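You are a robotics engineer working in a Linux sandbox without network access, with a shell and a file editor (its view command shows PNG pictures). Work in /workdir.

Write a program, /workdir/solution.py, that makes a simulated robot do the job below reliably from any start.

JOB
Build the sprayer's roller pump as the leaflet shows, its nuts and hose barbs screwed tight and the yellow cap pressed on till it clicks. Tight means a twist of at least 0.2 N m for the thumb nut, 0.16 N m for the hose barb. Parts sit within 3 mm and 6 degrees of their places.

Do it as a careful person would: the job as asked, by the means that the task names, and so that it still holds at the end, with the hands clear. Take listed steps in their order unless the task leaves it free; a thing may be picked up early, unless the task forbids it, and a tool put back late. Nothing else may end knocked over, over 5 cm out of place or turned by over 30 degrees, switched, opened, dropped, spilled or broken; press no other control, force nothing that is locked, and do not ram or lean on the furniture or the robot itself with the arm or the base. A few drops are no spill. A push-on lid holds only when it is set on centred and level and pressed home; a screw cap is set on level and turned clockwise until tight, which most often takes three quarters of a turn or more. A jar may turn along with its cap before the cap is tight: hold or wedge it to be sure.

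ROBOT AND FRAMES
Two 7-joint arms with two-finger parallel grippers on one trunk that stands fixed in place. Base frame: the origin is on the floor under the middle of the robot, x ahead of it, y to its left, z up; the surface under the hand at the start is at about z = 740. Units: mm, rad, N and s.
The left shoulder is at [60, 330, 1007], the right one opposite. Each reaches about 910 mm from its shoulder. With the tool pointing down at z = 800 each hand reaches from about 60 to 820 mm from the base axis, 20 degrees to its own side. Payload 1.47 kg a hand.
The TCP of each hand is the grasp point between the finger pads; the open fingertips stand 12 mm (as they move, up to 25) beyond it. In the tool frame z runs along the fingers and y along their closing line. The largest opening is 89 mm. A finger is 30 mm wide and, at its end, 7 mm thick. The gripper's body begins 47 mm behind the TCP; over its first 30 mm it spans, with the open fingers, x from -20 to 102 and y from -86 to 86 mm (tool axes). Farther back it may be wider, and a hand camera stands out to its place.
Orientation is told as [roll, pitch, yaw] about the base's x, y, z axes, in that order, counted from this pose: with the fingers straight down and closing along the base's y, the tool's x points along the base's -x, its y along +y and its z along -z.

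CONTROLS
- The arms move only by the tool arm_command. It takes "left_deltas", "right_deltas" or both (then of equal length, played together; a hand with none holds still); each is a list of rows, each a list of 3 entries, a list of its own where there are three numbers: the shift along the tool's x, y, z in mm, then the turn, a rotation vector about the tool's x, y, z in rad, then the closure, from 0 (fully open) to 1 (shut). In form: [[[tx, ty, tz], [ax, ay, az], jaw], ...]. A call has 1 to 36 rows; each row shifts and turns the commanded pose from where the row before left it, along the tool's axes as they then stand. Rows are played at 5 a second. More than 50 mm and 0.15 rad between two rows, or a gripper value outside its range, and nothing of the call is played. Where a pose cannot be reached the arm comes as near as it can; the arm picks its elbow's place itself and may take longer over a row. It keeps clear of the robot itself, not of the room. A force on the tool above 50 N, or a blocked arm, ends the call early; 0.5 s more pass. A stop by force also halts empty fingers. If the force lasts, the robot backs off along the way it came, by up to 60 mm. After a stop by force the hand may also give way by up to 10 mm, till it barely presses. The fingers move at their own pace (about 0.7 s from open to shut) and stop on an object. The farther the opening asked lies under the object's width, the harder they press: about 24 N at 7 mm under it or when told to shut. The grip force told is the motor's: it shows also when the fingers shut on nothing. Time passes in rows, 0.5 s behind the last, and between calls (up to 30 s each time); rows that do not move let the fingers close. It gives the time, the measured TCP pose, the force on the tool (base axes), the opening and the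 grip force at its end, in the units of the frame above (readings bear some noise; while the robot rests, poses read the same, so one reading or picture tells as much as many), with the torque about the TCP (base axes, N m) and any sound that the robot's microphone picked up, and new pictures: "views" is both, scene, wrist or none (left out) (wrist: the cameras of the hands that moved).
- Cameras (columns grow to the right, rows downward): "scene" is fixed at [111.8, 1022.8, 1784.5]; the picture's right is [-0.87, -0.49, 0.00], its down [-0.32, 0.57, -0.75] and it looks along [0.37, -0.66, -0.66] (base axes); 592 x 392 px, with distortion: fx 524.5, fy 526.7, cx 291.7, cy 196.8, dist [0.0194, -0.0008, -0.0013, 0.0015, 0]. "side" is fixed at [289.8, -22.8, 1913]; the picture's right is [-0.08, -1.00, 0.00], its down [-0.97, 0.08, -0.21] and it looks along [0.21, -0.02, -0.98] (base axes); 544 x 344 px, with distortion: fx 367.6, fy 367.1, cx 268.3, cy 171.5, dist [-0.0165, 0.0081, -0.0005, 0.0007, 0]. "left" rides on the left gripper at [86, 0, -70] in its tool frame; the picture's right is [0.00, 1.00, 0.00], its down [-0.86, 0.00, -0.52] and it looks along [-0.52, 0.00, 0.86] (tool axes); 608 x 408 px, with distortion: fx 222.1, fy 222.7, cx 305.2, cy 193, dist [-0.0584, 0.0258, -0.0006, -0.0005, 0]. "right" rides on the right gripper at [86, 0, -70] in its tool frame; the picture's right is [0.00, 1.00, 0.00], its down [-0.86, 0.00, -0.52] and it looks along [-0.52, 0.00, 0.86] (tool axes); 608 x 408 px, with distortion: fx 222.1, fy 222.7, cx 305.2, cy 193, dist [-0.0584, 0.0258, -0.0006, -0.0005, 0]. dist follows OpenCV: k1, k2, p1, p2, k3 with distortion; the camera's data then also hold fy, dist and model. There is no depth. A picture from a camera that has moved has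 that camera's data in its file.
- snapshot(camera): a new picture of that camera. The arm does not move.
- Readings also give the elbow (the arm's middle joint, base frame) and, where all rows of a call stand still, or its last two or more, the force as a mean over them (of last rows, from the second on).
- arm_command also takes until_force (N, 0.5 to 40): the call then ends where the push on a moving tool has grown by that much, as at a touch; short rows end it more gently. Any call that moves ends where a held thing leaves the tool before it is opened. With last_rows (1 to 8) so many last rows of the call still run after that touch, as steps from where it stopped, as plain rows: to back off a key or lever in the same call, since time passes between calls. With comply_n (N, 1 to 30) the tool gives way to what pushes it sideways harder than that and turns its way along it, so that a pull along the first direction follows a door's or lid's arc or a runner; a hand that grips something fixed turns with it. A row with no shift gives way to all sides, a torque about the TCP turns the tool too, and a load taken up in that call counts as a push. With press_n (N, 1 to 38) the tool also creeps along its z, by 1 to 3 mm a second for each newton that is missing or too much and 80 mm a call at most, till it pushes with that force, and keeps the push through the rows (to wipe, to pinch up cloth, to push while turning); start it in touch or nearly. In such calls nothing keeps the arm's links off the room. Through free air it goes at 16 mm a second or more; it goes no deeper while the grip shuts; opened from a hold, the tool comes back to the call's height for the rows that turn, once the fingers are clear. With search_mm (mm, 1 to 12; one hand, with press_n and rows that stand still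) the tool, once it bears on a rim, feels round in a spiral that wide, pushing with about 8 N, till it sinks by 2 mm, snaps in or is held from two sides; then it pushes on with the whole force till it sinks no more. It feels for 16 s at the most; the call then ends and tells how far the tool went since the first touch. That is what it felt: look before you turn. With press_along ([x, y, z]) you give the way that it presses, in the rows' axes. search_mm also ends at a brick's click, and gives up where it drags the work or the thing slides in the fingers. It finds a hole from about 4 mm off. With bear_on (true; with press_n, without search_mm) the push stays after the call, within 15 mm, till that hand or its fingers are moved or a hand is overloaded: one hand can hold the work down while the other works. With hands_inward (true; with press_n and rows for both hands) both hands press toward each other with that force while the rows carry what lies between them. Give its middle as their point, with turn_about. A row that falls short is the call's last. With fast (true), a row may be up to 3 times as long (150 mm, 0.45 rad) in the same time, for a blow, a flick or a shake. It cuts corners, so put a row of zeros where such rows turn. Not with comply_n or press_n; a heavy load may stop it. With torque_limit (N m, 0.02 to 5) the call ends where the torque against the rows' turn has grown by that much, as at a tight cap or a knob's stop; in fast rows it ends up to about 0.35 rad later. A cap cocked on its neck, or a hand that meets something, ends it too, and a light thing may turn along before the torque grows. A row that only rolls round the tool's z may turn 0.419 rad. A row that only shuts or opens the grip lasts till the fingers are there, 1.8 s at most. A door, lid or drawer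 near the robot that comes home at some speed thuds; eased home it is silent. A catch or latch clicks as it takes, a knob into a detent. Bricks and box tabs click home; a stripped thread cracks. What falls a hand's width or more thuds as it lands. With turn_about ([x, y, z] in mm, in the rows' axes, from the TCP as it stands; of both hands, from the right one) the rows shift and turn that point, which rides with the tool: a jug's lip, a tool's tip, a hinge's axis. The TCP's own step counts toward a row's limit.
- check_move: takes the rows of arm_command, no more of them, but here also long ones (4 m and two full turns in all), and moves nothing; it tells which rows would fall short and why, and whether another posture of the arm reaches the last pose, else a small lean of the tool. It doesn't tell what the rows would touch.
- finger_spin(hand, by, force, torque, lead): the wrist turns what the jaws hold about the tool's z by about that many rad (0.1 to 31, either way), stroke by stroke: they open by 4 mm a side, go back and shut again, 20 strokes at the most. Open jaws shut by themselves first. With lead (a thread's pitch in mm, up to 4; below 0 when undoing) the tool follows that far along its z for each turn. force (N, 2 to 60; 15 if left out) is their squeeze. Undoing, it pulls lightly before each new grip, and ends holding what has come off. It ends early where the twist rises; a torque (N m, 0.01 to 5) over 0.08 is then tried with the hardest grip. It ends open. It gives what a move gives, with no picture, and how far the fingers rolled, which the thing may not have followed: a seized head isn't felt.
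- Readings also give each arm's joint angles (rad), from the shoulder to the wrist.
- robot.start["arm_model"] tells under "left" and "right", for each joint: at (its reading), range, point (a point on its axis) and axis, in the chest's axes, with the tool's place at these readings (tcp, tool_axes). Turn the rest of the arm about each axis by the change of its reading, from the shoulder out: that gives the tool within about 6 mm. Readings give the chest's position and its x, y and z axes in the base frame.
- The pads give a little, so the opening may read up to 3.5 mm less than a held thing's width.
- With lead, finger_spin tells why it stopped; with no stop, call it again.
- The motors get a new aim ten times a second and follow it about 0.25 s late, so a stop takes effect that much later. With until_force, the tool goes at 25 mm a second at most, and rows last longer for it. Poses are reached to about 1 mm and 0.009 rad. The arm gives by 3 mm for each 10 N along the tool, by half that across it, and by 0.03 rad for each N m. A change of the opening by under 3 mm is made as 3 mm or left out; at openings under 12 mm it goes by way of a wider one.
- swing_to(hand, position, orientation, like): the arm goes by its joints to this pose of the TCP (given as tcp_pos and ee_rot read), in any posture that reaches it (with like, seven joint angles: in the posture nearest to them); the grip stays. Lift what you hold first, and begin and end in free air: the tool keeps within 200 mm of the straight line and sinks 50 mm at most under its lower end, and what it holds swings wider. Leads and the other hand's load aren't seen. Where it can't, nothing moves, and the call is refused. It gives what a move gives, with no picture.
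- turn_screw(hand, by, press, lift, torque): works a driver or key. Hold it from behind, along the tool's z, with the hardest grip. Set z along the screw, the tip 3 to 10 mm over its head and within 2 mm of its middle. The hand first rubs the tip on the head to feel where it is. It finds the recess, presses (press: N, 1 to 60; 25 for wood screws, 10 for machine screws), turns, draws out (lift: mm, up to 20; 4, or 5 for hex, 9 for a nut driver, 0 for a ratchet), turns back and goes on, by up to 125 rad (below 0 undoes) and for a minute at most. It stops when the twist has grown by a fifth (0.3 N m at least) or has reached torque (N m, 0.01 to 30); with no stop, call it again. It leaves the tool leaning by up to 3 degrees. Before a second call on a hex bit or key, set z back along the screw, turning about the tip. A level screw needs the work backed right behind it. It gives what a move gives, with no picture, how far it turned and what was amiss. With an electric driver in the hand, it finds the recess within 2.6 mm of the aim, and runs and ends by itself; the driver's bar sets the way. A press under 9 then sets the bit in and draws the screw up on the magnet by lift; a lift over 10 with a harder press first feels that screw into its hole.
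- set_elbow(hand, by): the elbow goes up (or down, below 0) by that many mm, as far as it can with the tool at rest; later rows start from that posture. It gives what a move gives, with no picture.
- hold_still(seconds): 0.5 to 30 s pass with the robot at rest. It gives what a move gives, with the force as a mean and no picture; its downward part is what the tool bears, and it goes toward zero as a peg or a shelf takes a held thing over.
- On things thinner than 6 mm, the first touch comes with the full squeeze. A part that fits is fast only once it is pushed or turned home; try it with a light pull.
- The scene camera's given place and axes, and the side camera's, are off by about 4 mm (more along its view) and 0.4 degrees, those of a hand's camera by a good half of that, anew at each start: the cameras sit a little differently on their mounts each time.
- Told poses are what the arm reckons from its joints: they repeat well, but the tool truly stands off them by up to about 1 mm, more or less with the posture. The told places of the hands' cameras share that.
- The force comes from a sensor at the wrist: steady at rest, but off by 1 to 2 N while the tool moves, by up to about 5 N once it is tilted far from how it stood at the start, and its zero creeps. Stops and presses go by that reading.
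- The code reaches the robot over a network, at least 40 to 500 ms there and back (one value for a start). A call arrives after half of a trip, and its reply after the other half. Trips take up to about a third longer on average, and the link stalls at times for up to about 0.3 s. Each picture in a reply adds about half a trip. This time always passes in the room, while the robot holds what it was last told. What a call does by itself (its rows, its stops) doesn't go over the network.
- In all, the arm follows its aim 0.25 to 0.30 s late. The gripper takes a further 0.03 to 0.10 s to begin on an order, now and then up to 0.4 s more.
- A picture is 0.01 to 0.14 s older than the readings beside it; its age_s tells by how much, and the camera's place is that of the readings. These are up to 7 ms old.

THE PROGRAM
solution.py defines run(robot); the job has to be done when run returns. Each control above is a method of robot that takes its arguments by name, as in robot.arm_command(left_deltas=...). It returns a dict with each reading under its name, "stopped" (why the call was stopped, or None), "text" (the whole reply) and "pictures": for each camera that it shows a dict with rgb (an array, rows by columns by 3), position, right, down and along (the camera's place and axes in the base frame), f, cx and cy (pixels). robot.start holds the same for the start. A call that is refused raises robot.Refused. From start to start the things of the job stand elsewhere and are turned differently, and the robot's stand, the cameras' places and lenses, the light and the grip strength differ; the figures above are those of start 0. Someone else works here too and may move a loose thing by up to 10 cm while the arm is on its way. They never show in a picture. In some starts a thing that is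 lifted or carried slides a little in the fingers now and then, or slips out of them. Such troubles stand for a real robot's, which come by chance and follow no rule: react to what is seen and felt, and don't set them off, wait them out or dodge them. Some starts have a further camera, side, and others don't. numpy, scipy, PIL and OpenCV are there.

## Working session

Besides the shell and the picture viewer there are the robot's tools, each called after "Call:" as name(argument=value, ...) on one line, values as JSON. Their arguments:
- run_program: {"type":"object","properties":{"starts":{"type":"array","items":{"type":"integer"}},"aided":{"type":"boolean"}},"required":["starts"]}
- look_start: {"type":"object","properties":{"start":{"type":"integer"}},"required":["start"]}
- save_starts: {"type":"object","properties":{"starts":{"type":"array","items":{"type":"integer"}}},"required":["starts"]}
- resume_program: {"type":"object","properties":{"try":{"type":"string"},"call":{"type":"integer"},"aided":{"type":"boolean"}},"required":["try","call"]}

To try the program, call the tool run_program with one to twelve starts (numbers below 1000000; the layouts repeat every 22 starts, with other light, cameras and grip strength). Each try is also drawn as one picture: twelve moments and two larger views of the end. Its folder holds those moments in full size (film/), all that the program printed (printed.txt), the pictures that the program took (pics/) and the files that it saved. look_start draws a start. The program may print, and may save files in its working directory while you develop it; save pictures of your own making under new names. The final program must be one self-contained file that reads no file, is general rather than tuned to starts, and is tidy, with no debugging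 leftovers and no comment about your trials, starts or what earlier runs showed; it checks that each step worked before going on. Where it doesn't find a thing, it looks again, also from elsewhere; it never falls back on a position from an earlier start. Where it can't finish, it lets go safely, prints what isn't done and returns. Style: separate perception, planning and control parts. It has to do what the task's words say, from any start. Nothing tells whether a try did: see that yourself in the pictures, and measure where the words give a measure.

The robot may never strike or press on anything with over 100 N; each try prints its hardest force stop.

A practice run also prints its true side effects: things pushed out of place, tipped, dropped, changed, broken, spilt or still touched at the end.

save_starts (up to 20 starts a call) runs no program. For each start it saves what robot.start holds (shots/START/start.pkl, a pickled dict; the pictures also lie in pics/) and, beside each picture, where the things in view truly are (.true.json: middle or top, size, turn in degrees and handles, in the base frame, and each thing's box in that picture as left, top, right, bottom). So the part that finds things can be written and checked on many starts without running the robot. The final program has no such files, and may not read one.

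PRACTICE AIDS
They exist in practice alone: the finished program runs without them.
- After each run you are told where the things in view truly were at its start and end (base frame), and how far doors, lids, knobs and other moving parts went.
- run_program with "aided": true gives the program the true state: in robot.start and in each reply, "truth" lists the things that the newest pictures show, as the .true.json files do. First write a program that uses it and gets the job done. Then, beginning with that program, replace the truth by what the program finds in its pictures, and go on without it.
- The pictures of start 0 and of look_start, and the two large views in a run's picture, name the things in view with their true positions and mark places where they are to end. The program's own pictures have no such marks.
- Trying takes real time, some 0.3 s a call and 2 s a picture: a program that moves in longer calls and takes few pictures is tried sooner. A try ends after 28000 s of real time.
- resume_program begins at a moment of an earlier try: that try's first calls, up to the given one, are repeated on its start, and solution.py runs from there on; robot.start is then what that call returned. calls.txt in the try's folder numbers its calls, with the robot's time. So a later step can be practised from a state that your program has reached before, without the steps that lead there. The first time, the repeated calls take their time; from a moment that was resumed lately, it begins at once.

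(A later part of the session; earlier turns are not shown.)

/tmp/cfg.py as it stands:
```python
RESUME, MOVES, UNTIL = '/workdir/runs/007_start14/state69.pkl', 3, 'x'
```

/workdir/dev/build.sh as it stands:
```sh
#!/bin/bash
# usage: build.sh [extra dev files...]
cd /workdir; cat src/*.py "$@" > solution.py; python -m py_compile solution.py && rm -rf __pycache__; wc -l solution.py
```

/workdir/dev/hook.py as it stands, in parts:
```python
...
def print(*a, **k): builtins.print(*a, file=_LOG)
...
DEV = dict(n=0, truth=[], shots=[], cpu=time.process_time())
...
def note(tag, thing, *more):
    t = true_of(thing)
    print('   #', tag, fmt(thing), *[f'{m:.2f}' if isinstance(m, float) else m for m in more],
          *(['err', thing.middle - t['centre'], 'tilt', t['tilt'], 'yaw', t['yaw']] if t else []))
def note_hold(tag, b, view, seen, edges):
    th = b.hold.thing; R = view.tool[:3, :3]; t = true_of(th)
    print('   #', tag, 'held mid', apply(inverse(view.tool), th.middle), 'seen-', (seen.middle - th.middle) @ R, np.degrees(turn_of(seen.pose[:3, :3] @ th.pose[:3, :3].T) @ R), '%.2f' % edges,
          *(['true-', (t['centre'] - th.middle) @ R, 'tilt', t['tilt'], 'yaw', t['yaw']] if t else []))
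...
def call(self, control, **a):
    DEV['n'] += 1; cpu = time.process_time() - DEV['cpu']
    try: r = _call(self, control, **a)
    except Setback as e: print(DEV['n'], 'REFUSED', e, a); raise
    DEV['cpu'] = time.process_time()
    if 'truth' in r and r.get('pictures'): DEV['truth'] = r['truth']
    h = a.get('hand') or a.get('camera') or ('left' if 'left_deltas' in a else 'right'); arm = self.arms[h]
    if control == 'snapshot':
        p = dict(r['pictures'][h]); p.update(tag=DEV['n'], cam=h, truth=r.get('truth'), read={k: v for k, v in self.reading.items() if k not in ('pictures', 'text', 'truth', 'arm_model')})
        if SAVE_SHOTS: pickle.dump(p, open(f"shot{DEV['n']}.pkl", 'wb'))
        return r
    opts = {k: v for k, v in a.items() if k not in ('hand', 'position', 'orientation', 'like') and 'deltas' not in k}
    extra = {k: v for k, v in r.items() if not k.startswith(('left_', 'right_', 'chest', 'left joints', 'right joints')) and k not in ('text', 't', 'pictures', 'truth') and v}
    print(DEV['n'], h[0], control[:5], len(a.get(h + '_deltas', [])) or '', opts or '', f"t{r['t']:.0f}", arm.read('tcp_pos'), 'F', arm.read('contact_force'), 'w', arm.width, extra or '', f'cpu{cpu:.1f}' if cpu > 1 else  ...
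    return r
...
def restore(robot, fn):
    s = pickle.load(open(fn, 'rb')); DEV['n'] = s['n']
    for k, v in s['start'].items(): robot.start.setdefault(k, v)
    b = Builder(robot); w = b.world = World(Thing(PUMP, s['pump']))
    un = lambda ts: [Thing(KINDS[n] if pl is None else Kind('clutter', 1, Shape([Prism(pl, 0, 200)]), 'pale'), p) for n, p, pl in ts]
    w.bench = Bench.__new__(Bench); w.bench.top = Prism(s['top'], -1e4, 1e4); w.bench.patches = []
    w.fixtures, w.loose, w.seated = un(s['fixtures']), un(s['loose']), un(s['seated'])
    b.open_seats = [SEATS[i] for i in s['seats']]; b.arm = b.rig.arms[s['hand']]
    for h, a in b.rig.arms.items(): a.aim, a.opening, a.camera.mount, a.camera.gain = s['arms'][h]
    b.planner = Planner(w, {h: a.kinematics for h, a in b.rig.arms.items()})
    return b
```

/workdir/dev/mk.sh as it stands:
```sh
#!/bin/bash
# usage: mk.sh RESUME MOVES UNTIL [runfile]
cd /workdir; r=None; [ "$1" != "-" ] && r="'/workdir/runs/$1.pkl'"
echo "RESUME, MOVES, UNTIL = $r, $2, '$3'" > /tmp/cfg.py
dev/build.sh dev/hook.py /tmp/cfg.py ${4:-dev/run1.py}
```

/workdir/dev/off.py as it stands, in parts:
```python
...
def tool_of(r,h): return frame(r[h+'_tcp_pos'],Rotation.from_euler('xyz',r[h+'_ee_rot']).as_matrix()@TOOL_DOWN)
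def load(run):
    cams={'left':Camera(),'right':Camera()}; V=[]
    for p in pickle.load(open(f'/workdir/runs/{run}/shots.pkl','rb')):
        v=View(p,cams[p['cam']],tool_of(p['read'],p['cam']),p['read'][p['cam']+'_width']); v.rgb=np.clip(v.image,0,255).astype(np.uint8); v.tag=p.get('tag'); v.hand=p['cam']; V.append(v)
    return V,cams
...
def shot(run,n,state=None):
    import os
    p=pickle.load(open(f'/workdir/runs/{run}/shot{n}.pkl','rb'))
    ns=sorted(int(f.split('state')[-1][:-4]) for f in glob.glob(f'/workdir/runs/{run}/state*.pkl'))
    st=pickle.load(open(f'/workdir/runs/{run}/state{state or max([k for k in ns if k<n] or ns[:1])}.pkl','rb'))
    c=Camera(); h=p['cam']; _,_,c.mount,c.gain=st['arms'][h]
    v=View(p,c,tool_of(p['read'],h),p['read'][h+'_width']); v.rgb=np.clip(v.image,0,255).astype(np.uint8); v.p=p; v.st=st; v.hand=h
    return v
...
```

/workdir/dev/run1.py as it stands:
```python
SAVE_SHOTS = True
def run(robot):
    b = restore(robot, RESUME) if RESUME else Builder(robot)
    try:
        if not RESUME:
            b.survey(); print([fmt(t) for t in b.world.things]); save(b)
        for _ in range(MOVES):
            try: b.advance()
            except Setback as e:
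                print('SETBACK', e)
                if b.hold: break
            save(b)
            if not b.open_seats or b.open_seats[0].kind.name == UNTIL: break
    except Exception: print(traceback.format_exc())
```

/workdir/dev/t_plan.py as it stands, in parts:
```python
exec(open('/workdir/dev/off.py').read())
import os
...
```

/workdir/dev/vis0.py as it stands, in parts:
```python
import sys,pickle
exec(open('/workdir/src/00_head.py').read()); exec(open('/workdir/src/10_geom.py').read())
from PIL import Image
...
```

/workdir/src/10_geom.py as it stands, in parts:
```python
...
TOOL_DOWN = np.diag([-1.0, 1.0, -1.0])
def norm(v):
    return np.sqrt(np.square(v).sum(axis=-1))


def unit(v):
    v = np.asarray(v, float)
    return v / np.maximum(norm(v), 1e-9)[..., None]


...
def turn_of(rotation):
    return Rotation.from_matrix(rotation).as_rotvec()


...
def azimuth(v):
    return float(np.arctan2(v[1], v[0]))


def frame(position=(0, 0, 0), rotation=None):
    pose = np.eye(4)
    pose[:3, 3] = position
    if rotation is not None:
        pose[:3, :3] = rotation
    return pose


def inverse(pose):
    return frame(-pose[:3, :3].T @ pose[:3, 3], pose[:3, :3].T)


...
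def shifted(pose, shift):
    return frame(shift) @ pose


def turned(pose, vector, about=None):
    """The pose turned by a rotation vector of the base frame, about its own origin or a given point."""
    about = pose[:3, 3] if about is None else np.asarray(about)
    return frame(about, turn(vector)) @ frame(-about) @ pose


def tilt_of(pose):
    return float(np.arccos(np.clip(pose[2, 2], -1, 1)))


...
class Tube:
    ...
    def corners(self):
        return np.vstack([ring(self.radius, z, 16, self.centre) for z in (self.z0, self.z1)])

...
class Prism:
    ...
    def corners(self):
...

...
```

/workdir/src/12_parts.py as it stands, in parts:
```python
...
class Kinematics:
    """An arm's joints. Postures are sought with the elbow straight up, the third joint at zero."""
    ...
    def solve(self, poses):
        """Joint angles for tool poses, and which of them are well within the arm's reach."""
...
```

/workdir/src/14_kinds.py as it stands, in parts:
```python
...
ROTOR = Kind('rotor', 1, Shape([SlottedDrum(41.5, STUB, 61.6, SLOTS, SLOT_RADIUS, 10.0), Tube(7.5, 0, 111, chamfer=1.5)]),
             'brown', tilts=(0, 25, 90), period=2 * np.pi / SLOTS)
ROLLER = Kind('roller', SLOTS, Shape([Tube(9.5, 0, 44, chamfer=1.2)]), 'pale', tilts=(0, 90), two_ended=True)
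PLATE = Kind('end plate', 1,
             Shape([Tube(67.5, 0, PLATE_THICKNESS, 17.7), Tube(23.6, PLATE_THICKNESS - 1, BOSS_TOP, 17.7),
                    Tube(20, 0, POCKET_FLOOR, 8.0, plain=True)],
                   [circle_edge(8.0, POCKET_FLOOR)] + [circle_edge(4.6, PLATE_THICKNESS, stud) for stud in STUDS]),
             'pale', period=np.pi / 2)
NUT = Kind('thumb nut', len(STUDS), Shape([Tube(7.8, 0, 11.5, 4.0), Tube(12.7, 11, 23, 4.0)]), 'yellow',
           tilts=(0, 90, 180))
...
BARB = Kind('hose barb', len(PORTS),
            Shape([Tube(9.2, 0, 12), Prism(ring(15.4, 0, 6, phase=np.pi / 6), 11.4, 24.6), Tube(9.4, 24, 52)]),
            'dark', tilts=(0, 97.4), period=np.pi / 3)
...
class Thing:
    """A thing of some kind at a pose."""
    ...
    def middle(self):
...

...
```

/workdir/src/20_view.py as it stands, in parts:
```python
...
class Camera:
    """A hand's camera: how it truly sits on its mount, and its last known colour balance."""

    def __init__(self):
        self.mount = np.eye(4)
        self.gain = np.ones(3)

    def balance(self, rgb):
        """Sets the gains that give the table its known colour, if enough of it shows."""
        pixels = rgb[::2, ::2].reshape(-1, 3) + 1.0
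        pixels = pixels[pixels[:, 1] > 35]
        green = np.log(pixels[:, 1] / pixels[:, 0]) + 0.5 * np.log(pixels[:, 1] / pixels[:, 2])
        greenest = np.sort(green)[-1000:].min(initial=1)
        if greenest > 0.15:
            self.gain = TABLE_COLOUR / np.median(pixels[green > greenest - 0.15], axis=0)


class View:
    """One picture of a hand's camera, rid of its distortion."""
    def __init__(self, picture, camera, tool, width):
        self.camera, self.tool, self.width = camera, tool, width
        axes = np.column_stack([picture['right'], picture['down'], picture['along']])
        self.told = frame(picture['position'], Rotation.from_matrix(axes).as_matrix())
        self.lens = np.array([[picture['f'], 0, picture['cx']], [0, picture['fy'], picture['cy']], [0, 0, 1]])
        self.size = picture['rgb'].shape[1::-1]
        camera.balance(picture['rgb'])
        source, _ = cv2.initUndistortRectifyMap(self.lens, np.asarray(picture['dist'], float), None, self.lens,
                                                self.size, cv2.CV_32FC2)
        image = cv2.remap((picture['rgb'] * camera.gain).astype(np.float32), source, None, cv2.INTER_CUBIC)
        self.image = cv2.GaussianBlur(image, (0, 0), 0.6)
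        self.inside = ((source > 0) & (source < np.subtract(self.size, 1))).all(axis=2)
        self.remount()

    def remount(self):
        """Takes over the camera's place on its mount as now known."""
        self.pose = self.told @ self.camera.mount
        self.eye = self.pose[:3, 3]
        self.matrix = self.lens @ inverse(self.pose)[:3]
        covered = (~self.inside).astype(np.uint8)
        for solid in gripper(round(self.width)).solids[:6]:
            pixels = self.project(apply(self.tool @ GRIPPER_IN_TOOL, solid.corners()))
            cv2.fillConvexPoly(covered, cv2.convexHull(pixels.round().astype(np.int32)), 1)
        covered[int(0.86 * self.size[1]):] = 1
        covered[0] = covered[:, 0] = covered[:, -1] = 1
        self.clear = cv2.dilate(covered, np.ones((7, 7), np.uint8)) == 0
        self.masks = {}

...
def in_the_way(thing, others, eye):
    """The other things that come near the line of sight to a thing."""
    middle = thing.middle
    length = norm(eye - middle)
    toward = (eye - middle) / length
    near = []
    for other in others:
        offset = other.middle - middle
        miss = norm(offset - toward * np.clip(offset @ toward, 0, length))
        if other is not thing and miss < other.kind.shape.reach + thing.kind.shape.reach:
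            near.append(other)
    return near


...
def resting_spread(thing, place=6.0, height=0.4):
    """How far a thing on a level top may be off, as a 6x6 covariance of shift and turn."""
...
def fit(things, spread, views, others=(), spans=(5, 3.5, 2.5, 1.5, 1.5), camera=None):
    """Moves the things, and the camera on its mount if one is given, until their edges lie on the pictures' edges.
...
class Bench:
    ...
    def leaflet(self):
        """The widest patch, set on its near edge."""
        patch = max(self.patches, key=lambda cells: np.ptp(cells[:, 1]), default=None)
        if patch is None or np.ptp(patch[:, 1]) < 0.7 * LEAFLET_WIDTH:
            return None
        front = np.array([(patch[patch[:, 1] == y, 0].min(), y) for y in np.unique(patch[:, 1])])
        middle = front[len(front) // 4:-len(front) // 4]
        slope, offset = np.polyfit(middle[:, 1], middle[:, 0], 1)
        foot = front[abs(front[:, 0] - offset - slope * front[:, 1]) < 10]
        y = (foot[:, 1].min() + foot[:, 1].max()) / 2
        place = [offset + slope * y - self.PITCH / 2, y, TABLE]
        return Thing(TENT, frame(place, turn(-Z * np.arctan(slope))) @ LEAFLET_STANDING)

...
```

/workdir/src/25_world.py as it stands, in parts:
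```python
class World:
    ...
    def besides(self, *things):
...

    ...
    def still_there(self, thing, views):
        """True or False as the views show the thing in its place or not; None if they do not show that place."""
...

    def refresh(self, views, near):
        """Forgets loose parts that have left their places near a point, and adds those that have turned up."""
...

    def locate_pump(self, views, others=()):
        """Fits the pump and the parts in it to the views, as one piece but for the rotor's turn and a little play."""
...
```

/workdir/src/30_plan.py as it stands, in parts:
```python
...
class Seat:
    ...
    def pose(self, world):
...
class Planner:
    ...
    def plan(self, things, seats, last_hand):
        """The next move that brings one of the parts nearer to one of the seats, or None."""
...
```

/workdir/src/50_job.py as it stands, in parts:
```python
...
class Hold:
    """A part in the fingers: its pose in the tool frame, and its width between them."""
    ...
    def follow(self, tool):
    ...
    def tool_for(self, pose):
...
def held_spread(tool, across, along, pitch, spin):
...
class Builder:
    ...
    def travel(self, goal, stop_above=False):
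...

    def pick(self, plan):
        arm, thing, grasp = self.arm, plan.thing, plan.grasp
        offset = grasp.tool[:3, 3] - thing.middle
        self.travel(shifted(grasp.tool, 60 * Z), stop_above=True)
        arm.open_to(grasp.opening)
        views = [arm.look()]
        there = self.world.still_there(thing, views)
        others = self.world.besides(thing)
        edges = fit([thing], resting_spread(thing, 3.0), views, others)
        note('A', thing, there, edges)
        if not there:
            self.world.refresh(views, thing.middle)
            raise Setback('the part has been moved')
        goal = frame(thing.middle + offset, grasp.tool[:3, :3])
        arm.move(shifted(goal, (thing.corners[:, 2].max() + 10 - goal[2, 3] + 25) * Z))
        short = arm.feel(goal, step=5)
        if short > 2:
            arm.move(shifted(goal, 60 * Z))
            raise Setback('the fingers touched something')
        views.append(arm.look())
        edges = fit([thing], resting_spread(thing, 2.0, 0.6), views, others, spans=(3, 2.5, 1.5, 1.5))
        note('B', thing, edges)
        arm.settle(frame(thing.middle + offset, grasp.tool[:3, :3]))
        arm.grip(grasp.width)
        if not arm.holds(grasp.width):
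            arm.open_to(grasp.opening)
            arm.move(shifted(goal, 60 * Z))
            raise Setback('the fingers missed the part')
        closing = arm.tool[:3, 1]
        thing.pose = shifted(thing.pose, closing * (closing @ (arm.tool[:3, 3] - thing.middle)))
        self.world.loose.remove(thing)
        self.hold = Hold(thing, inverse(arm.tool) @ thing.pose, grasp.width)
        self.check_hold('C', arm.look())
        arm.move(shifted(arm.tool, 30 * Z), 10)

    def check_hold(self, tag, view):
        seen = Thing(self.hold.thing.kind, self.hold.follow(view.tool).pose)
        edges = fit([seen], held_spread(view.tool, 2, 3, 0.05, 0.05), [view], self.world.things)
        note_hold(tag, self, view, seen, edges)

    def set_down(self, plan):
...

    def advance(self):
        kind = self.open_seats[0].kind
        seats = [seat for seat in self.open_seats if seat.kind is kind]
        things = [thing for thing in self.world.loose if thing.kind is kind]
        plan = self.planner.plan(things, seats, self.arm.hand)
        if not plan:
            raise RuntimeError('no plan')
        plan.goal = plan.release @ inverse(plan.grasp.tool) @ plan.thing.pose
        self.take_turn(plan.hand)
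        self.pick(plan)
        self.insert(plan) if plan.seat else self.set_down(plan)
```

```bash
cd /workdir && python - <<'E'
import re
s=open('src/20_view.py').read()
s=s.replace('''    """A hand's camera: how it truly sits on its mount, and its last known colour balance."""

    def __init__(self):
        self.mount = np.eye(4)
        self.gain = np.ones(3)
''','''    """A hand's camera: its pose in the tool frame, and its last known colour balance."""

    def __init__(self, picture, tool):
        axes = np.column_stack([picture['right'], picture['down'], picture['along']])
        self.mount = inverse(tool) @ frame(picture['position'], Rotation.from_matrix(axes).as_matrix())
        self.gain = np.ones(3)
''')
s=s.replace('''        axes = np.column_stack([picture['right'], picture['down'], picture['along']])
        self.told = frame(picture['position'], Rotation.from_matrix(axes).as_matrix())
        self.lens''','''        self.lens''')
s=s.replace("self.pose = self.told @ self.camera.mount","self.pose = self.tool @ self.camera.mount")
open('src/20_view.py','w').write(s)
s=open('dev/off.py').read()
s=s.replace("""    cams={'left':Camera(),'right':Camera()}; V=[]
    for p in pickle.load(open(f'/workdir/runs/{run}/shots.pkl','rb')):
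""","""    cams={}; V=[]
    for p in pickle.load(open(f'/workdir/runs/{run}/shots.pkl','rb')):
        if p['cam'] not in cams: cams[p['cam']]=Camera(p,tool_of(p['read'],p['cam']))
""")
s=s.replace("c=Camera(); h=p['cam'];","h=p['cam']; c=Camera(p,np.eye(4));")
open('dev/off.py','w').write(s)
s=open('dev/hook.py').read()
s=s.replace("for k, v in s['start'].items(): robot.start.setdefault(k, v)","for k, v in s['start'].items(): robot.start.setdefault(k, v)\n    robot.start['pictures'] = {h: dict(position=Z, right=X, down=Y, along=Z) for h in ('left', 'right')}")
s=s.replace("if not k.startswith(('left_', 'right_', 'chest', 'left joints', 'right joints'))","if not k.startswith(('left_', 'right_', 'chest', 'left joints', 'right joints', 'stopped in'))")
s=s.replace("extra = {k: v for","extra = {k: (v.replace('the force on the tool changed by as much as was asked', 'touch').split('; the commanded')[0] if isinstance(v, str) else v) for")
open('dev/hook.py','w').write(s)
E
cat > src/40_control.py <<'E'


# ======================================================================================================================
# Control
# ======================================================================================================================

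WIDEST = 89.0
SQUEEZE = 8.0
CREEP = 3.2
STILL = (np.zeros(3), np.zeros(3))


class Setback(Exception):
    """A step did not work; the job may go on with another try."""


class Rig:
    """The robot, its two arms and its latest readings."""

    def __init__(self, robot):
        self.robot, self.reading = robot, robot.start
        chest = frame(robot.start['chest position'], np.transpose(robot.start['chest axes']))
        self.arms = {hand: Arm(self, hand, Kinematics(robot.start['arm_model'][hand], chest))
                     for hand in ('left', 'right')}

    def call(self, control, **arguments):
        try:
            reply = getattr(self.robot, control)(**arguments)
        except self.robot.Refused as refusal:
            raise Setback(f'{control} was refused: {refusal}') from None
        self.reading = {**self.reading, **reply}
        return reply


class Arm:
    """An arm with its gripper and camera. aim is the commanded pose, from which the next rows count."""

    def __init__(self, rig, hand, kinematics):
        self.rig, self.hand, self.kinematics = rig, hand, kinematics
        self.camera = Camera(rig.reading['pictures'][hand], self.tool)
        self.aim, self.opening = self.tool, WIDEST

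    def read(self, name):
        return np.array(self.rig.reading[f'{self.hand}_{name}'])

    @property
    def tool(self):
        return frame(self.read('tcp_pos'), Rotation.from_euler('xyz', self.read('ee_rot')).as_matrix() @ TOOL_DOWN)

    @property
    def width(self):
        return float(self.read('width'))

    def view(self, reply):
        return View(reply['pictures'][self.hand], self.camera, self.tool, self.width)

    def look(self):
        return self.view(self.rig.call('snapshot', camera=self.hand))

    def play(self, steps, **options):
        """Plays shifts and turns that are given in base axes. Returns the reply."""
        rows, aim = [], self.aim
        for shift, spin in steps:
            rows.append([(shift @ aim[:3, :3]).tolist(), (spin @ aim[:3, :3]).tolist(), 1 - self.opening / WIDEST])
            aim = shifted(turned(aim, spin), shift)
        reply = self.rig.call('arm_command', **{f'{self.hand}_deltas': rows}, **options)
        shift, spin = offset(aim, self.tool)
        gave_way = reply['stopped'] or 'press_n' in options or 'comply_n' in options
        share = 1.0 if gave_way or norm(shift) > 3 or norm(spin) > 0.03 else 0.2
        self.aim = shifted(turned(aim, share * spin), share * shift)
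        return reply

    def head_for(self, goal, step, **options):
        """Moves the tool along a straight line. Returns the reply."""
        shift, spin = offset(self.aim, goal)
        count = int(np.clip(np.ceil(max(norm(shift) / step, norm(spin) / 0.12)), 1, 35))
        return self.play([(shift / count, spin / count)] * count + [STILL], **options)

    def check_arrival(self, goal, reply):
        if reply['stopped'] or norm(goal[:3, 3] - self.tool[:3, 3]) > 8:
            raise Setback(f"the {self.hand} arm did not get there: {reply['stopped'] or 'it fell short'}")

    def move(self, goal, step=25.0):
        self.check_arrival(goal, self.head_for(goal, step))

    def rise(self, height, step=15.0):
        self.move(shifted(self.aim, height * Z), step)

    def swing(self, goal):
        posture, _ = self.kinematics.solve(goal)
        orientation = Rotation.from_matrix(goal[:3, :3] @ TOOL_DOWN).as_euler('xyz')
        reply = self.rig.call('swing_to', hand=self.hand, position=goal[:3, 3].tolist(),
                              orientation=orientation.tolist(), like=posture[0].tolist())
        self.aim = self.tool if reply['stopped'] else goal
        self.check_arrival(goal, reply)

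    def feel(self, goal, force=4.0, step=4.0):
        """Moves toward the goal until the tool touches something. Returns how far short of the goal it stopped."""
        way = unit(goal[:3, 3] - self.tool[:3, 3])
        self.head_for(goal, step, until_force=force)
        return float(way @ (goal[:3, 3] - self.tool[:3, 3]))

    def press(self, distance, force):
        """Creeps along the tool, giving way sideways, for as long as it takes to go that far and bear on."""
        return self.play([STILL] * min(36, int(max(distance, 0) / CREEP) + 5), press_n=force, comply_n=1.5)

    def feel_round(self, force):
        """Seeks the hole on whose rim the held part bears."""
        return self.play([STILL] * 2, press_n=force, search_mm=4)

    def open_to(self, opening):
        self.opening = float(np.clip(opening, 0, WIDEST))
        self.play([STILL])

    def grip(self, width):
        self.open_to(width - SQUEEZE)

    def holds(self, width):
        return -4.5 < self.width - width < 2

    def spin(self, angle, **options):
        reply = self.rig.call('finger_spin', hand=self.hand, by=angle, **options)
        self.aim, self.opening = self.tool, self.width
        return reply
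E
python - <<'E'
s=open('/workdir/src/10_geom.py').read()
s=s.replace('''def tilt_of(pose):''','''def offset(start, end):
    """The shift and the turn, in base axes, that take one pose to another."""
    return end[:3, 3] - start[:3, 3], turn_of(end[:3, :3] @ start[:3, :3].T)


def tilt_of(pose):''')
open('/workdir/src/10_geom.py','w').write(s)
s=open('/workdir/src/20_view.py').read()
s=s.replace("""        offset = other.middle - middle
        miss = norm(offset - toward * np.clip(offset @ toward, 0, length))""","""        away = other.middle - middle
        miss = norm(away - toward * np.clip(away @ toward, 0, length))""")
s=s.replace("""        slope, offset = np.polyfit(middle[:, 1], middle[:, 0], 1)
        foot = front[abs(front[:, 0] - offset - slope * front[:, 1]) < 10]""","""        slope, ahead = np.polyfit(middle[:, 1], middle[:, 0], 1)
        foot = front[abs(front[:, 0] - ahead - slope * front[:, 1]) < 10]""").replace("place = [offset + slope","place = [ahead + slope")
open('/workdir/src/20_view.py','w').write(s)
s=open('/workdir/src/50_job.py').read()
a=s.index("    def pick(self, plan):"); b=s.index("    def advance(self):")
s=s[:a]+'''    def pick(self, plan):
        arm, thing, grasp = self.arm, plan.thing, plan.grasp
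        from_middle = grasp.tool[:3, 3] - thing.middle
        self.travel(shifted(grasp.tool, 60 * Z), stop_above=True)
        arm.open_to(grasp.opening)
        views = [arm.look()]
        there = self.world.still_there(thing, views)
        others = self.world.besides(thing)
        edges = fit([thing], resting_spread(thing, 3.0), views, others)
        note('A', thing, there, edges)
        if not there:
            self.world.refresh(views, thing.middle)
            raise Setback('the part has been moved')
        goal = frame(thing.middle + from_middle, grasp.tool[:3, :3])
        arm.move(shifted(goal, (thing.corners[:, 2].max() + 10 - goal[2, 3] + 25) * Z))
        short = arm.feel(goal, step=5)
        if short > 2:
            arm.rise(60)
            raise Setback('the fingers touched something')
        arm.grip(grasp.width)
        if not arm.holds(grasp.width):
            arm.open_to(grasp.opening)
            arm.rise(60)
            raise Setback('the fingers missed the part')
        closing = arm.tool[:3, 1]
        thing.pose = shifted(thing.pose, closing * (closing @ (arm.tool[:3, 3] - thing.middle)))
        self.world.loose.remove(thing)
        self.hold = Hold(thing, inverse(arm.tool) @ thing.pose, grasp.width)
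        self.check_hold('C', arm.look())
        arm.rise(30, 10)

    def check_hold(self, tag, view, adopt=False):
        seen = Thing(self.hold.thing.kind, self.hold.follow(view.tool).pose)
        edges = fit([seen], held_spread(view.tool, 1.0, 0.2, 0.005, 0.03), [view], self.world.things)
        note_hold(tag, self, view, seen, edges)
        if adopt:
            self.hold.in_tool = inverse(view.tool) @ seen.pose

    def set_down(self, plan):
        arm, hold = self.arm, self.hold
        self.travel(shifted(plan.release, 25 * Z))
        self.check_hold('D', arm.look())
        short = arm.feel(shifted(plan.release, -3 * Z), 3, 2.5)
        note('down', hold.follow(arm.tool), short)
        self.let_go(6)
        thing = hold.thing
        thing.pose = plan.goal
        self.world.loose.append(thing)

    def let_go(self, gap):
        arm = self.arm
        self.hold.follow(arm.tool)
        arm.open_to(self.hold.width + 2 * gap)
        self.hold = None
        arm.rise(50)

    def insert(self, plan):
        arm, hold, seat, world = self.arm, self.hold, plan.seat, self.world
        spin = azimuth(plan.goal[:3, 0]) - azimuth(seat.pose(world)[:3, 0])

        def tool_at(height):
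            return hold.tool_for(shifted(turned(seat.pose(world), Z * spin), (height - seat.height) * Z))

        def short():
            return arm.tool[2, 3] - tool_at(seat.release)[2, 3]

        self.travel(tool_at(seat.entry + 45), stop_above=True)
        views = [arm.look()]
        self.check_hold('D', views[0])
        note('pump', world.pump, world.locate_pump(views, [hold.follow(arm.tool)]))
        arm.move(tool_at(seat.entry + 8))
        views.append(arm.look())
        self.check_hold('E', views[1], True)
        note('pump', world.pump, world.locate_pump(views[1:], [hold.follow(arm.tool)]))
        arm.move(tool_at(seat.entry + 3))
        arm.press(short(), 8)
        note('in', hold.follow(arm.tool), short())
        if short() > 2.5 and seat.kind in (ROTOR, ROLLER, PLATE):
            arm.feel_round(8)
            arm.press(short(), 8)
            note('in', hold.follow(arm.tool), short())
        self.check_hold('G', arm.look())
        self.finish_seat(plan, tool_at)
        thing = hold.thing
        thing.pose = turned(seat.pose(world), Z * spin)
        world.seated.append(thing)
        self.open_seats.remove(seat)
        note('pump', world.pump, world.locate_pump([arm.look()]))
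        note('seated', thing)

    def finish_seat(self, plan, tool_at):
        self.let_go(3.5)

'''+s[b:]
open('/workdir/src/50_job.py','w').write(s)
E
dev/mk.sh - 14 "thumb nut"
```

```text
1672 solution.py
```

Call:
run_program(starts=[14], aided=true)

```text
start 14: the program ran to its end; ended at 344 s after 250 calls; force stops 0; side effects: none; picture: runs/009_start14/film.png
truly, at the start (base frame, mm): slotted rotor middle [673.0, 306.0, 795.0], turned 170.0 degrees; pump roller middle [388.0, 67.0, 762.0], turned 9.0 degrees; pump roller middle [569.0, -323.0, 762.0], turned 39.0 degrees; pump roller middle [656.0, -93.0, 762.0], turned 19.0 degrees; pump roller middle [754.0, -125.0, 762.0], turned 69.0 degrees; pump roller middle [706.0, -195.0, 762.0], turned 68.0 degrees; pump roller middle [405.0, 140.0, 762.0], turned 134.0 degrees; pump roller middle [478.0, -102.0, 762.0], turned -87.0 degrees; pump roller middle [585.0, -226.0, 766.0], turned -90.0 degrees; end plate middle [514.0, 474.0, 752.0], turned -110.0 degrees; shaft seal middle [466.0, 232.0, 744.0], turned -42.0 degrees; pump bearing middle [659.0, 484.0, 745.0], turned -122.0 degrees; thumb nut middle [687.0, -316.0, 751.0], turned 84.0 degrees; thumb nut middle [632.0, -351.0, 751.0], turned -77.0 degrees; thumb nut middle [446.0, 28.0, 751.0], turned -118.0 degrees; thumb nut middle [786.0, -237.0, 751.0], turned -80.0 degrees
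truly, at the end (base frame, mm): slotted rotor middle [600.0, 100.0, 808.0], turned 135.0 degrees; pump roller middle [623.0, 123.0, 792.0], turned 89.0 degrees; pump roller middle [578.0, 123.0, 792.0], turned 10.0 degrees; pump roller middle [577.0, 76.0, 792.0], turned 37.0 degrees; pump roller middle [624.0, 76.0, 792.0], turned 95.0 degrees; pump roller middle [601.0, 67.0, 792.0], turned 119.0 degrees; pump roller middle [632.0, 100.0, 792.0], turned 157.0 degrees; pump roller middle [601.0, 133.0, 792.0], turned -107.0 degrees; pump roller middle [566.0, 100.0, 792.0], turned -68.0 degrees; end plate middle [601.0, 100.0, 827.0], turned 180.0 degrees; shaft seal middle [466.0, 232.0, 744.0], turned -42.0 degrees; pump bearing middle [659.0, 484.0, 745.0], turned -122.0 degrees; thumb nut middle [687.0, -316.0, 751.0], turned 84.0 degrees; thumb nut middle [632.0, -351.0, 751.0], turned -77.0 degrees; thumb nut middle [446.0, 28.0, 751.0], turned -118.0 degrees; thumb nut middle [786.0, -237.0, 751.0], turned -80.0 degrees
```

```bash
cd /workdir && grep -E "# (A|E|in|down|seated)|press_n|==|SET" runs/009_start14/log.txt | cut -c1-175 | sed 's/{.press_n.: 8, .comply_n.: 1.5}/press/'
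```

```text
== state 42 next rotor
   # A rotor(673.2,305.9,739.3 y-10.5) True 0.83 err [-0.03 -0.17 -0.15] tilt 0 yaw 170.0
   # E held mid [ 0.17  0.   48.85] seen- [-0.01  0.06 -0.12] [0.01 0.13 0.09] 0.74 true- [ 0.71 -0.61 -0.56] tilt 0 yaw 135.0
57 l arm_c 19 press t88 [599.9  99.6 856.9] F [-0.9  0.3  4.3] w 14.8  
   # in rotor(600.3,99.4,752.7 y-0.3) -0.03 err [ -0.96  -1.57 -52.83] tilt 0 yaw 135.0
   # seated rotor(599.9,99.9,752.7 y-0.0) err [-0.14 -0.12  0.17] tilt 0 yaw 135.0
== state 61 next roller
   # A roller(404.4,140.5,739.8) True 0.75 err [-0.58  0.47 -0.23] tilt 0 yaw 134.0
   # E held mid [-0.27  0.   33.13] seen- [-0.29  0.02 -0.04] [-0.01  0.03 -0.  ] 0.70 true- [ 0.13 -0.29 -0.73] tilt 0 yaw 148.0
76 l arm_c 14 press t114 [633.6  99.6 839.7] F [-2.   1.2  8.8] w 18.8  
   # in roller(633.3,99.9,784.6) -2.62 err [  0.23  -0.15 -39.39] tilt 0 yaw 148.0
   # seated roller(632.6,100.0,770.7) err [ 0.56 -0.03  0.67] tilt 0 yaw 157.0
== state 80 next roller
   # A roller(387.8,67.1,739.7) True 0.96 err [-0.19  0.07 -0.26] tilt 0 yaw 9.0
   # E held mid [-0.39  0.   33.36] seen- [-0.7   0.06 -0.05] [-0.02  0.04  0.  ] 0.71 true- [ 0.27 -0.28 -0.86] tilt 1 yaw 83.0
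96 l arm_c 14 press t141 [624.3 123.2 839.8] F [-1.6  0.3  7.2] w 18.8  
   # in roller(623.7,122.7,784.5) -2.53 err [-8.44 22.62 14.49] tilt 0 yaw 157.0
   # seated roller(623.2,123.2,770.5) err [0.25 0.18 0.53] tilt 0 yaw 89.0
== state 100 next roller
   # A roller(478.2,-102.1,740.0) True 0.94 err [ 0.22 -0.11 -0.04] tilt 0 yaw -87.0
   # E held mid [-0.12 -0.   33.04] seen- [0.09 0.06 0.01] [-0.02 -0.04  0.  ] 0.53 true- [ 0.3  -0.33  0.16] tilt 1 yaw -102.0
116 l arm_c 14 press t170 [600.4 133.5 839.5] F [-2.1  0.5  7.3] w 18.8  
   # in roller(600.7,133.7,784.5) -2.78 err [-22.41  10.65  14.45] tilt 0 yaw 89.0
   # seated roller(599.6,133.7,770.8) err [-1.43  0.73  0.78] tilt 0 yaw -107.0
== state 120 next roller
   # A roller(567.3,-323.0,740.1) True 0.69 err [-1.74 -0.04  0.14] tilt 0 yaw 39.0
   # E held mid [ 0.49  0.   32.56] seen- [ 0.58 -0.04  0.02] [-0. -0. -0.] 0.71 true- [ 0.44 -0.54  0.44] tilt 0 yaw 8.0
137 r arm_c 14 press t200 [576.  124.1 839.6] F [-1.4 -2.   7.9] w 18.8  
   # in roller(577.0,123.4,785.0) -2.07 err [-24.03  -9.56  15.03] tilt 0 yaw -107.0
   # seated roller(576.4,123.3,770.4) err [-1.56  0.32  0.41] tilt 0 yaw 10.0
== state 141 next roller
   # A roller(583.8,-227.1,744.0) True 0.78 err [-1.21 -1.08  0.  ] tilt 0 yaw -90.0
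   # E held mid [-0.02 -0.   33.2 ] seen- [ 0.38  0.02 -0.01] [-0.    0.04  0.  ] 0.65 true- [ 1.29 -0.87  0.2 ] tilt 0 yaw -75.0
156 r arm_c 14 press t224 [566.2  99.3 839.4] F [-0.6  0.2  6.2] w 18.8  
   # in roller(566.4,99.5,784.2) -3.16 err [-11.59 -23.53  14.21] tilt 0 yaw 10.0
   # seated roller(566.2,99.4,770.5) err [ 0.19 -0.63  0.51] tilt 0 yaw -68.0
== state 160 next roller
   # A roller(655.8,-93.4,739.5) True 0.82 err [-0.17 -0.41 -0.45] tilt 0 yaw 19.0
   # E held mid [ 0.23  0.   32.96] seen- [-0.2  -0.02 -0.01] [-0.01 -0.01  0.  ] 0.50 true- [ 0.41 -0.46 -0.25] tilt 0 yaw 34.0
176 r arm_c 14 press t248 [576.3  75.8 839.4] F [-1.9 -1.5  8.2] w 18.8  
   # in roller(576.3,75.8,784.5) -2.40 err [ 10.32 -24.17  14.46] tilt 0 yaw -68.0
   # seated roller(576.2,75.4,770.5) err [-0.83 -0.62  0.53] tilt 0 yaw 37.0
== state 180 next roller
   # A roller(704.4,-195.7,739.9) True 0.69 err [-1.61 -0.66 -0.07] tilt 0 yaw 68.0
   # E held mid [-0.13  0.   32.98] seen- [ 0.64 -0.05  0.01] [ 0.02  0.03 -0.  ] 0.64 true- [ 1.56 -0.85  0.32] tilt 0 yaw 113.0
194 r arm_c 14 press t270 [600.1  65.7 839.4] F [-1.9 -0.2  8.1] w 18.8  
   # in roller(600.4,66.0,784.4) -2.67 err [23.35 -9.97 14.42] tilt 0 yaw 37.0
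   # seated roller(600.0,65.3,770.6) err [-1.01 -1.68  0.57] tilt 0 yaw 119.0
== state 198 next roller
   # A roller(753.0,-125.7,739.8) True 0.76 err [-1.06 -0.72 -0.21] tilt 0 yaw 69.0
   # down roller(425.3,-99.6,740.0) 2.94 err [ -0.64  -0.48 -25.04] tilt 0 yaw 84.0
== state 212 next roller
   # A roller(425.9,-98.3,740.1) True 0.77 err [-0.15 -0.26  0.06] tilt 0 yaw 84.0
   # E held mid [ 0.29  0.   33.34] seen- [ 0.06  0.09 -0.  ] [-0.01 -0.01  0.  ] 0.58 true- [ 0.25 -0.56  0.06] tilt 0 yaw 99.0
227 l arm_c 14 press t314 [623.8  76.4 839.6] F [-1.1  0.7  6.6] w 18.8  
   # in roller(624.4,76.2,784.3) -3.06 err [23.24  9.19 14.26] tilt 0 yaw 119.0
   # seated roller(623.4,76.4,770.8) err [-0.6   0.36  0.82] tilt 0 yaw 95.0
== state 231 next end plate
   # A end plate(513.6,474.0,740.1 y-19.9) True 0.85 err [-0.4   0.02  0.11] tilt 0 yaw -110.0
   # E held mid [ 0.39 -0.   21.29] seen- [-0.16 -0.11 -0.01] [ 0.11 -0.08  0.04] 0.69 true- [-0.6  -0.44  0.51] tilt 0 yaw -180.0
246 l arm_c 21 press t341 [600.4  99.9 847.9] F [-0.6  0.5  3.9] w 46.7  
   # in end plate(600.8,99.7,814.6 y-0.0) -0.99 err [  0.72  -1.29 -56.37] tilt 0 yaw -180.0
   # seated end plate(600.3,100.0,815.3 y-0.3) err [-0.7  -0.01  0.3 ] tilt 0 yaw 180.0
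== state 250 next thumb nut
```

```bash
cd /workdir && cat > dev/x2.py <<'E'
def finish_seat(self, plan, tool_at):
    arm, seat = self.arm, plan.seat
    if seat.kind in (NUT, BARB):
        for k in range(6):
            r = arm.spin(31, lead=1.25 if seat.kind is NUT else 1.4, torque=0.28 if seat.kind is NUT else 0.22, force=15)
            if k == 0: print(r['text'][-900:])
            arm.look(); note('spun', self.hold.follow(arm.tool), arm.tool[2, 3] - tool_at(seat.height)[2, 3])
            if r['stopped']: break
    self.let_go(3.5)
Builder.finish_seat = finish_seat
E
cat dev/x2.py dev/run1.py > /tmp/r.py; dev/mk.sh 009_start14/state250 1 x /tmp/r.py
```

```text
1682 solution.py
```

Call:
resume_program(try="009_start14", call=250, aided=true)

```text
start 14: the program ran to its end; ended at 585 s after 27 calls; force stops 0; side effects: none; picture: runs/010_start14/film.png
truly, at the start (base frame, mm): slotted rotor middle [673.0, 306.0, 795.0], turned 170.0 degrees; pump roller middle [388.0, 67.0, 762.0], turned 9.0 degrees; pump roller middle [569.0, -323.0, 762.0], turned 39.0 degrees; pump roller middle [656.0, -93.0, 762.0], turned 19.0 degrees; pump roller middle [754.0, -125.0, 762.0], turned 69.0 degrees; pump roller middle [706.0, -195.0, 762.0], turned 68.0 degrees; pump roller middle [405.0, 140.0, 762.0], turned 134.0 degrees; pump roller middle [478.0, -102.0, 762.0], turned -87.0 degrees; pump roller middle [585.0, -226.0, 766.0], turned -90.0 degrees; end plate middle [514.0, 474.0, 752.0], turned -110.0 degrees; shaft seal middle [466.0, 232.0, 744.0], turned -42.0 degrees; pump bearing middle [659.0, 484.0, 745.0], turned -122.0 degrees; thumb nut middle [687.0, -316.0, 751.0], turned 84.0 degrees; thumb nut middle [632.0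, -351.0, 751.0], turned -77.0 degrees; thumb nut middle [446.0, 28.0, 751.0], turned -118.0 degrees; thumb nut middle [786.0, -237.0, 751.0], turned -80.0 degrees
truly, at the end (base frame, mm): slotted rotor middle [600.0, 100.0, 808.0], turned 135.0 degrees; pump roller middle [623.0, 123.0, 792.0], turned 89.0 degrees; pump roller middle [578.0, 123.0, 792.0], turned 10.0 degrees; pump roller middle [577.0, 76.0, 792.0], turned 37.0 degrees; pump roller middle [624.0, 76.0, 792.0], turned 95.0 degrees; pump roller middle [601.0, 67.0, 792.0], turned 119.0 degrees; pump roller middle [632.0, 100.0, 792.0], turned 157.0 degrees; pump roller middle [601.0, 133.0, 792.0], turned -107.0 degrees; pump roller middle [566.0, 100.0, 792.0], turned -68.0 degrees; end plate middle [601.0, 100.0, 827.0], turned 180.0 degrees; shaft seal middle [466.0, 232.0, 744.0], turned -42.0 degrees; pump bearing middle [659.0, 484.0, 745.0], turned -122.0 degrees; thumb nut middle [687.0, -316.0, 751.0], turned 84.0 degrees; thumb nut middle [632.0, -351.0, 751.0], turned -77.0 degrees; thumb nut middle [641.0, 141.0, 834.0], turned -94.0 degrees; thumb nut middle [786.0, -237.0, 751.0], turned -80.0 degrees
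```

```bash
cd /workdir && cut -c1-420 runs/010_start14/log.txt | grep -v -E "^(left|right|chest)_?"
```

```text
251 l arm_c 2  t346 [599.3 100.6 917. ] F [ 0.2  0.1 -0.1] w 54.3  
252 l swing   t347 [445.2  27.4 917.4] F [ 0.   0.  -0.2] w 54.3  
253 l arm_c 1  t348 [445.1  27.4 917.4] F [ 0.1 -0.1 -0.2] w 39.5  
   # A thumb nut(445.6,28.5,739.8) True 0.86 err [-0.44  0.54  0.27] tilt 0 yaw -118.0
255 l arm_c 6  t350 [445.5  28.8 797.9] F [0.  0.1 0.3] w 39.5  
256 l arm_c 6 {'until_force': 4.0} t352 [445.5  28.8 777. ] F [0.1 0.  0.1] w 39.5  
257 l arm_c 1  t354 [445.5  28.8 777.1] F [0.2 0.  0.2] w 25.3  
   # C held mid [ 0.28  0.   25.83] seen- [-0.03  0.03 -0.03] [-0.01 -0.01  0.  ] 0.79 true- [ 1.4  -0.49 -0.73] tilt 1 yaw -119.0
259 l arm_c 4  t356 [445.3  28.7 807.5] F [ 0.2  0.  -0.9] w 25.3  
260 l arm_c 7  t358 [445.6  28.8 932.5] F [ 0.2  0.1 -0.9] w 25.3  
261 l swing   t360 [640.6 140.1 932.5] F [ 0.   0.  -0.7] w 25.3  
   # D held mid [ 0.28  0.   25.83] seen- [-0.08  0.08 -0.04] [-0.03 -0.01  0.  ] 0.93 true- [ 1.1  -0.22 -0.33] tilt 1 yaw -89.0
   # pump pump body(599.6,100.4,739.3 y-0.2) 0.75
263 l arm_c 3  t363 [640.8 141.9 883.9] F [ 0.1  0.2 -0.7] w 25.3  
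   # E held mid [ 0.28  0.   25.83] seen- [-0.03  0.08 -0.02] [-0.02 -0.    0.  ] 0.91 true- [ 0.86 -0.41  0.07] tilt 1 yaw -89.0
   # pump pump body(599.6,100.0,739.9 y-0.2) 0.69
265 l arm_c 2  t364 [640.4 140.7 878.5] F [ 0.5  0.2 -0.5] w 25.3  
266 l arm_c 5 {'press_n': 8, 'comply_n': 1.5} t366 [640.3 140.3 867.8] F [-3.4  1.3  6.5] w 25.3  
   # in thumb nut(640.6,140.2,830.5) -7.81 err [ -1.47  -1.79 -16.01] tilt 1 yaw -89.0
   # G held mid [ 0.24  0.08 25.81] seen- [-0.23 -0.03 -0.02] [ 0.03  0.02 -0.  ] 0.91 true- [ 0.25 -0.89 -0.01] tilt 0 yaw -89.0
268 l finge  {'by': 31, 'lead': 1.25, 'torque': 0.28, 'force': 15} t428 [641.3 139.6 864.3] F [-0.1  0.1 -0.1] w 38.4 {'fingers rolled': 18.85, 'strokes': 7} 
t: 428.5
fingers rolled: 18.85
strokes: 7
   # spun thumb nut(641.4,140.4,827.0) 3.59 err [ 0.34 -0.82  0.49] tilt 0 yaw -89.0
270 l finge  {'by': 31, 'lead': 1.25, 'torque': 0.28, 'force': 15} t489 [640.6 139.7 860.8] F [0.7 0.  0. ] w 38.4 {'fingers rolled': 15.708, 'strokes': 6} 
   # spun thumb nut(640.9,140.0,823.5) 0.09 err [-0.27 -1.07 -0.01] tilt 0 yaw 91.0
272 l finge  {'by': 31, 'lead': 1.25, 'torque': 0.28, 'force': 15} t555 [639.2 141.  860.5] F [ 0.4  0.1 -0.1] w 38.4 {'fingers rolled': 10.472, 'strokes': 7} 
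   # spun thumb nut(639.6,141.3,823.2) -0.21 err [-1.56  0.28  0.69] tilt 0 yaw -94.0
274 l finge  {'by': 31, 'lead': 1.25, 'torque': 0.28, 'force': 15} t582 [639.3 141.1 860.5] F [ 0.5  0.2 -0.1] w 25.3 {'stopped': 'the arm has no room for the strokes', 'fingers rolled': 0.035, 'strokes': 5} 
   # spun thumb nut(639.5,141.4,823.2) -0.21 err [-1.55  0.37  0.69] tilt 0 yaw -94.0
276 l arm_c 1  t584 [639.3 141.1 860.5] F [ 0.4  0.1 -0.2] w 32.5  
277 l arm_c 5  t585 [638.8 143.  890.6] F [ 0.4  0.  -0.2] w 32.5 {'left hand out of reach, approached as far as the arm can': 'row 3 (row 3: joint 7 at its end (1 is at the shoulder); short by 7.0 mm and 0.0 rad)'} 
SETBACK the left arm did not get there: it fell short
== state 277 next thumb nut
```

```bash
cd /workdir && cat > dev/x3.py <<'E'
SAVE_SHOTS = False
def run(robot):
    b = restore(robot, RESUME); arm = b.arm; DEV['n'] = 266; arm.aim = arm.tool; arm.opening = 17.4
    nut = Thing(NUT, frame([641, 141, 823.5])); O = np.zeros(3)
    def show(): print('      j7', arm.read('joint angles')[6], 'T', arm.read('wrist_torque'), 'grip', arm.read('grasp_force'), {k: v for k, v in b.rig.reading.items() if k.startswith('left joints')})
    def roll(by, lead=0, **o):
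        n = int(np.ceil(abs(by) / 0.41)); r = arm.play([(-Z * lead * by / n / (2 * np.pi), -Z * by / n)] * n, **o); show(); return r
    show()
    for k in range(10):
        arm.open_to(33)
        j = arm.read('joint angles')[6]; roll(-2.8 - j)
        arm.grip(25.4); j = arm.read('joint angles')[6]
        r = roll(2.8 - j, 1.25, torque_limit=0.12)
        arm.look(); note('spun', nut)
        if r['stopped']: print(r['text']); break
    for k in range(3):
        r = arm.play([(O, -Z * 0.03)] * 10, torque_limit=0.1); show(); arm.look(); note('spun', nut)
    arm.open_to(33); show()
E
dev/mk.sh 009_start14/state250 1 x dev/x3.py
```

```text
1676 solution.py
```

Call:
resume_program(try="010_start14", call=266, aided=true)

```text
start 14: the program ran to its end; ended at 426 s after 57 calls; force stops 0; side effects: none; picture: runs/011_start14/film.png
truly, at the start (base frame, mm): slotted rotor middle [673.0, 306.0, 795.0], turned 170.0 degrees; pump roller middle [388.0, 67.0, 762.0], turned 9.0 degrees; pump roller middle [569.0, -323.0, 762.0], turned 39.0 degrees; pump roller middle [656.0, -93.0, 762.0], turned 19.0 degrees; pump roller middle [754.0, -125.0, 762.0], turned 69.0 degrees; pump roller middle [706.0, -195.0, 762.0], turned 68.0 degrees; pump roller middle [405.0, 140.0, 762.0], turned 134.0 degrees; pump roller middle [478.0, -102.0, 762.0], turned -87.0 degrees; pump roller middle [585.0, -226.0, 766.0], turned -90.0 degrees; end plate middle [514.0, 474.0, 752.0], turned -110.0 degrees; shaft seal middle [466.0, 232.0, 744.0], turned -42.0 degrees; pump bearing middle [659.0, 484.0, 745.0], turned -122.0 degrees; thumb nut middle [687.0, -316.0, 751.0], turned 84.0 degrees; thumb nut middle [632.0, -351.0, 751.0], turned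 -77.0 degrees; thumb nut middle [446.0, 28.0, 751.0], turned -118.0 degrees; thumb nut middle [786.0, -237.0, 751.0], turned -80.0 degrees
truly, at the end (base frame, mm): slotted rotor middle [600.0, 100.0, 808.0], turned 135.0 degrees; end plate middle [601.0, 100.0, 827.0], turned 180.0 degrees; shaft seal middle [466.0, 232.0, 744.0], turned -42.0 degrees; pump bearing middle [659.0, 484.0, 745.0], turned -122.0 degrees; thumb nut middle [687.0, -316.0, 751.0], turned 84.0 degrees; thumb nut middle [632.0, -351.0, 751.0], turned -77.0 degrees; thumb nut middle [641.0, 141.0, 842.0], turned -141.0 degrees; thumb nut middle [786.0, -237.0, 751.0], turned -80.0 degrees; hose barb middle [736.0, -44.0, 753.0], turned 123.0 degrees; hose barb middle [459.0, -280.0, 753.0], turned -54.0 degrees; shaft cap middle [716.0, 26.0, 750.0], turned 128.0 degrees; rotor block middle [550.0, 315.0, 752.0], turned -90.0 degrees; leaflet middle [917.0, 96.0, 873.0], turned -88.0 degrees; roller block middle [560.0, -160.0, 747.0], turned -90.0 degrees
```

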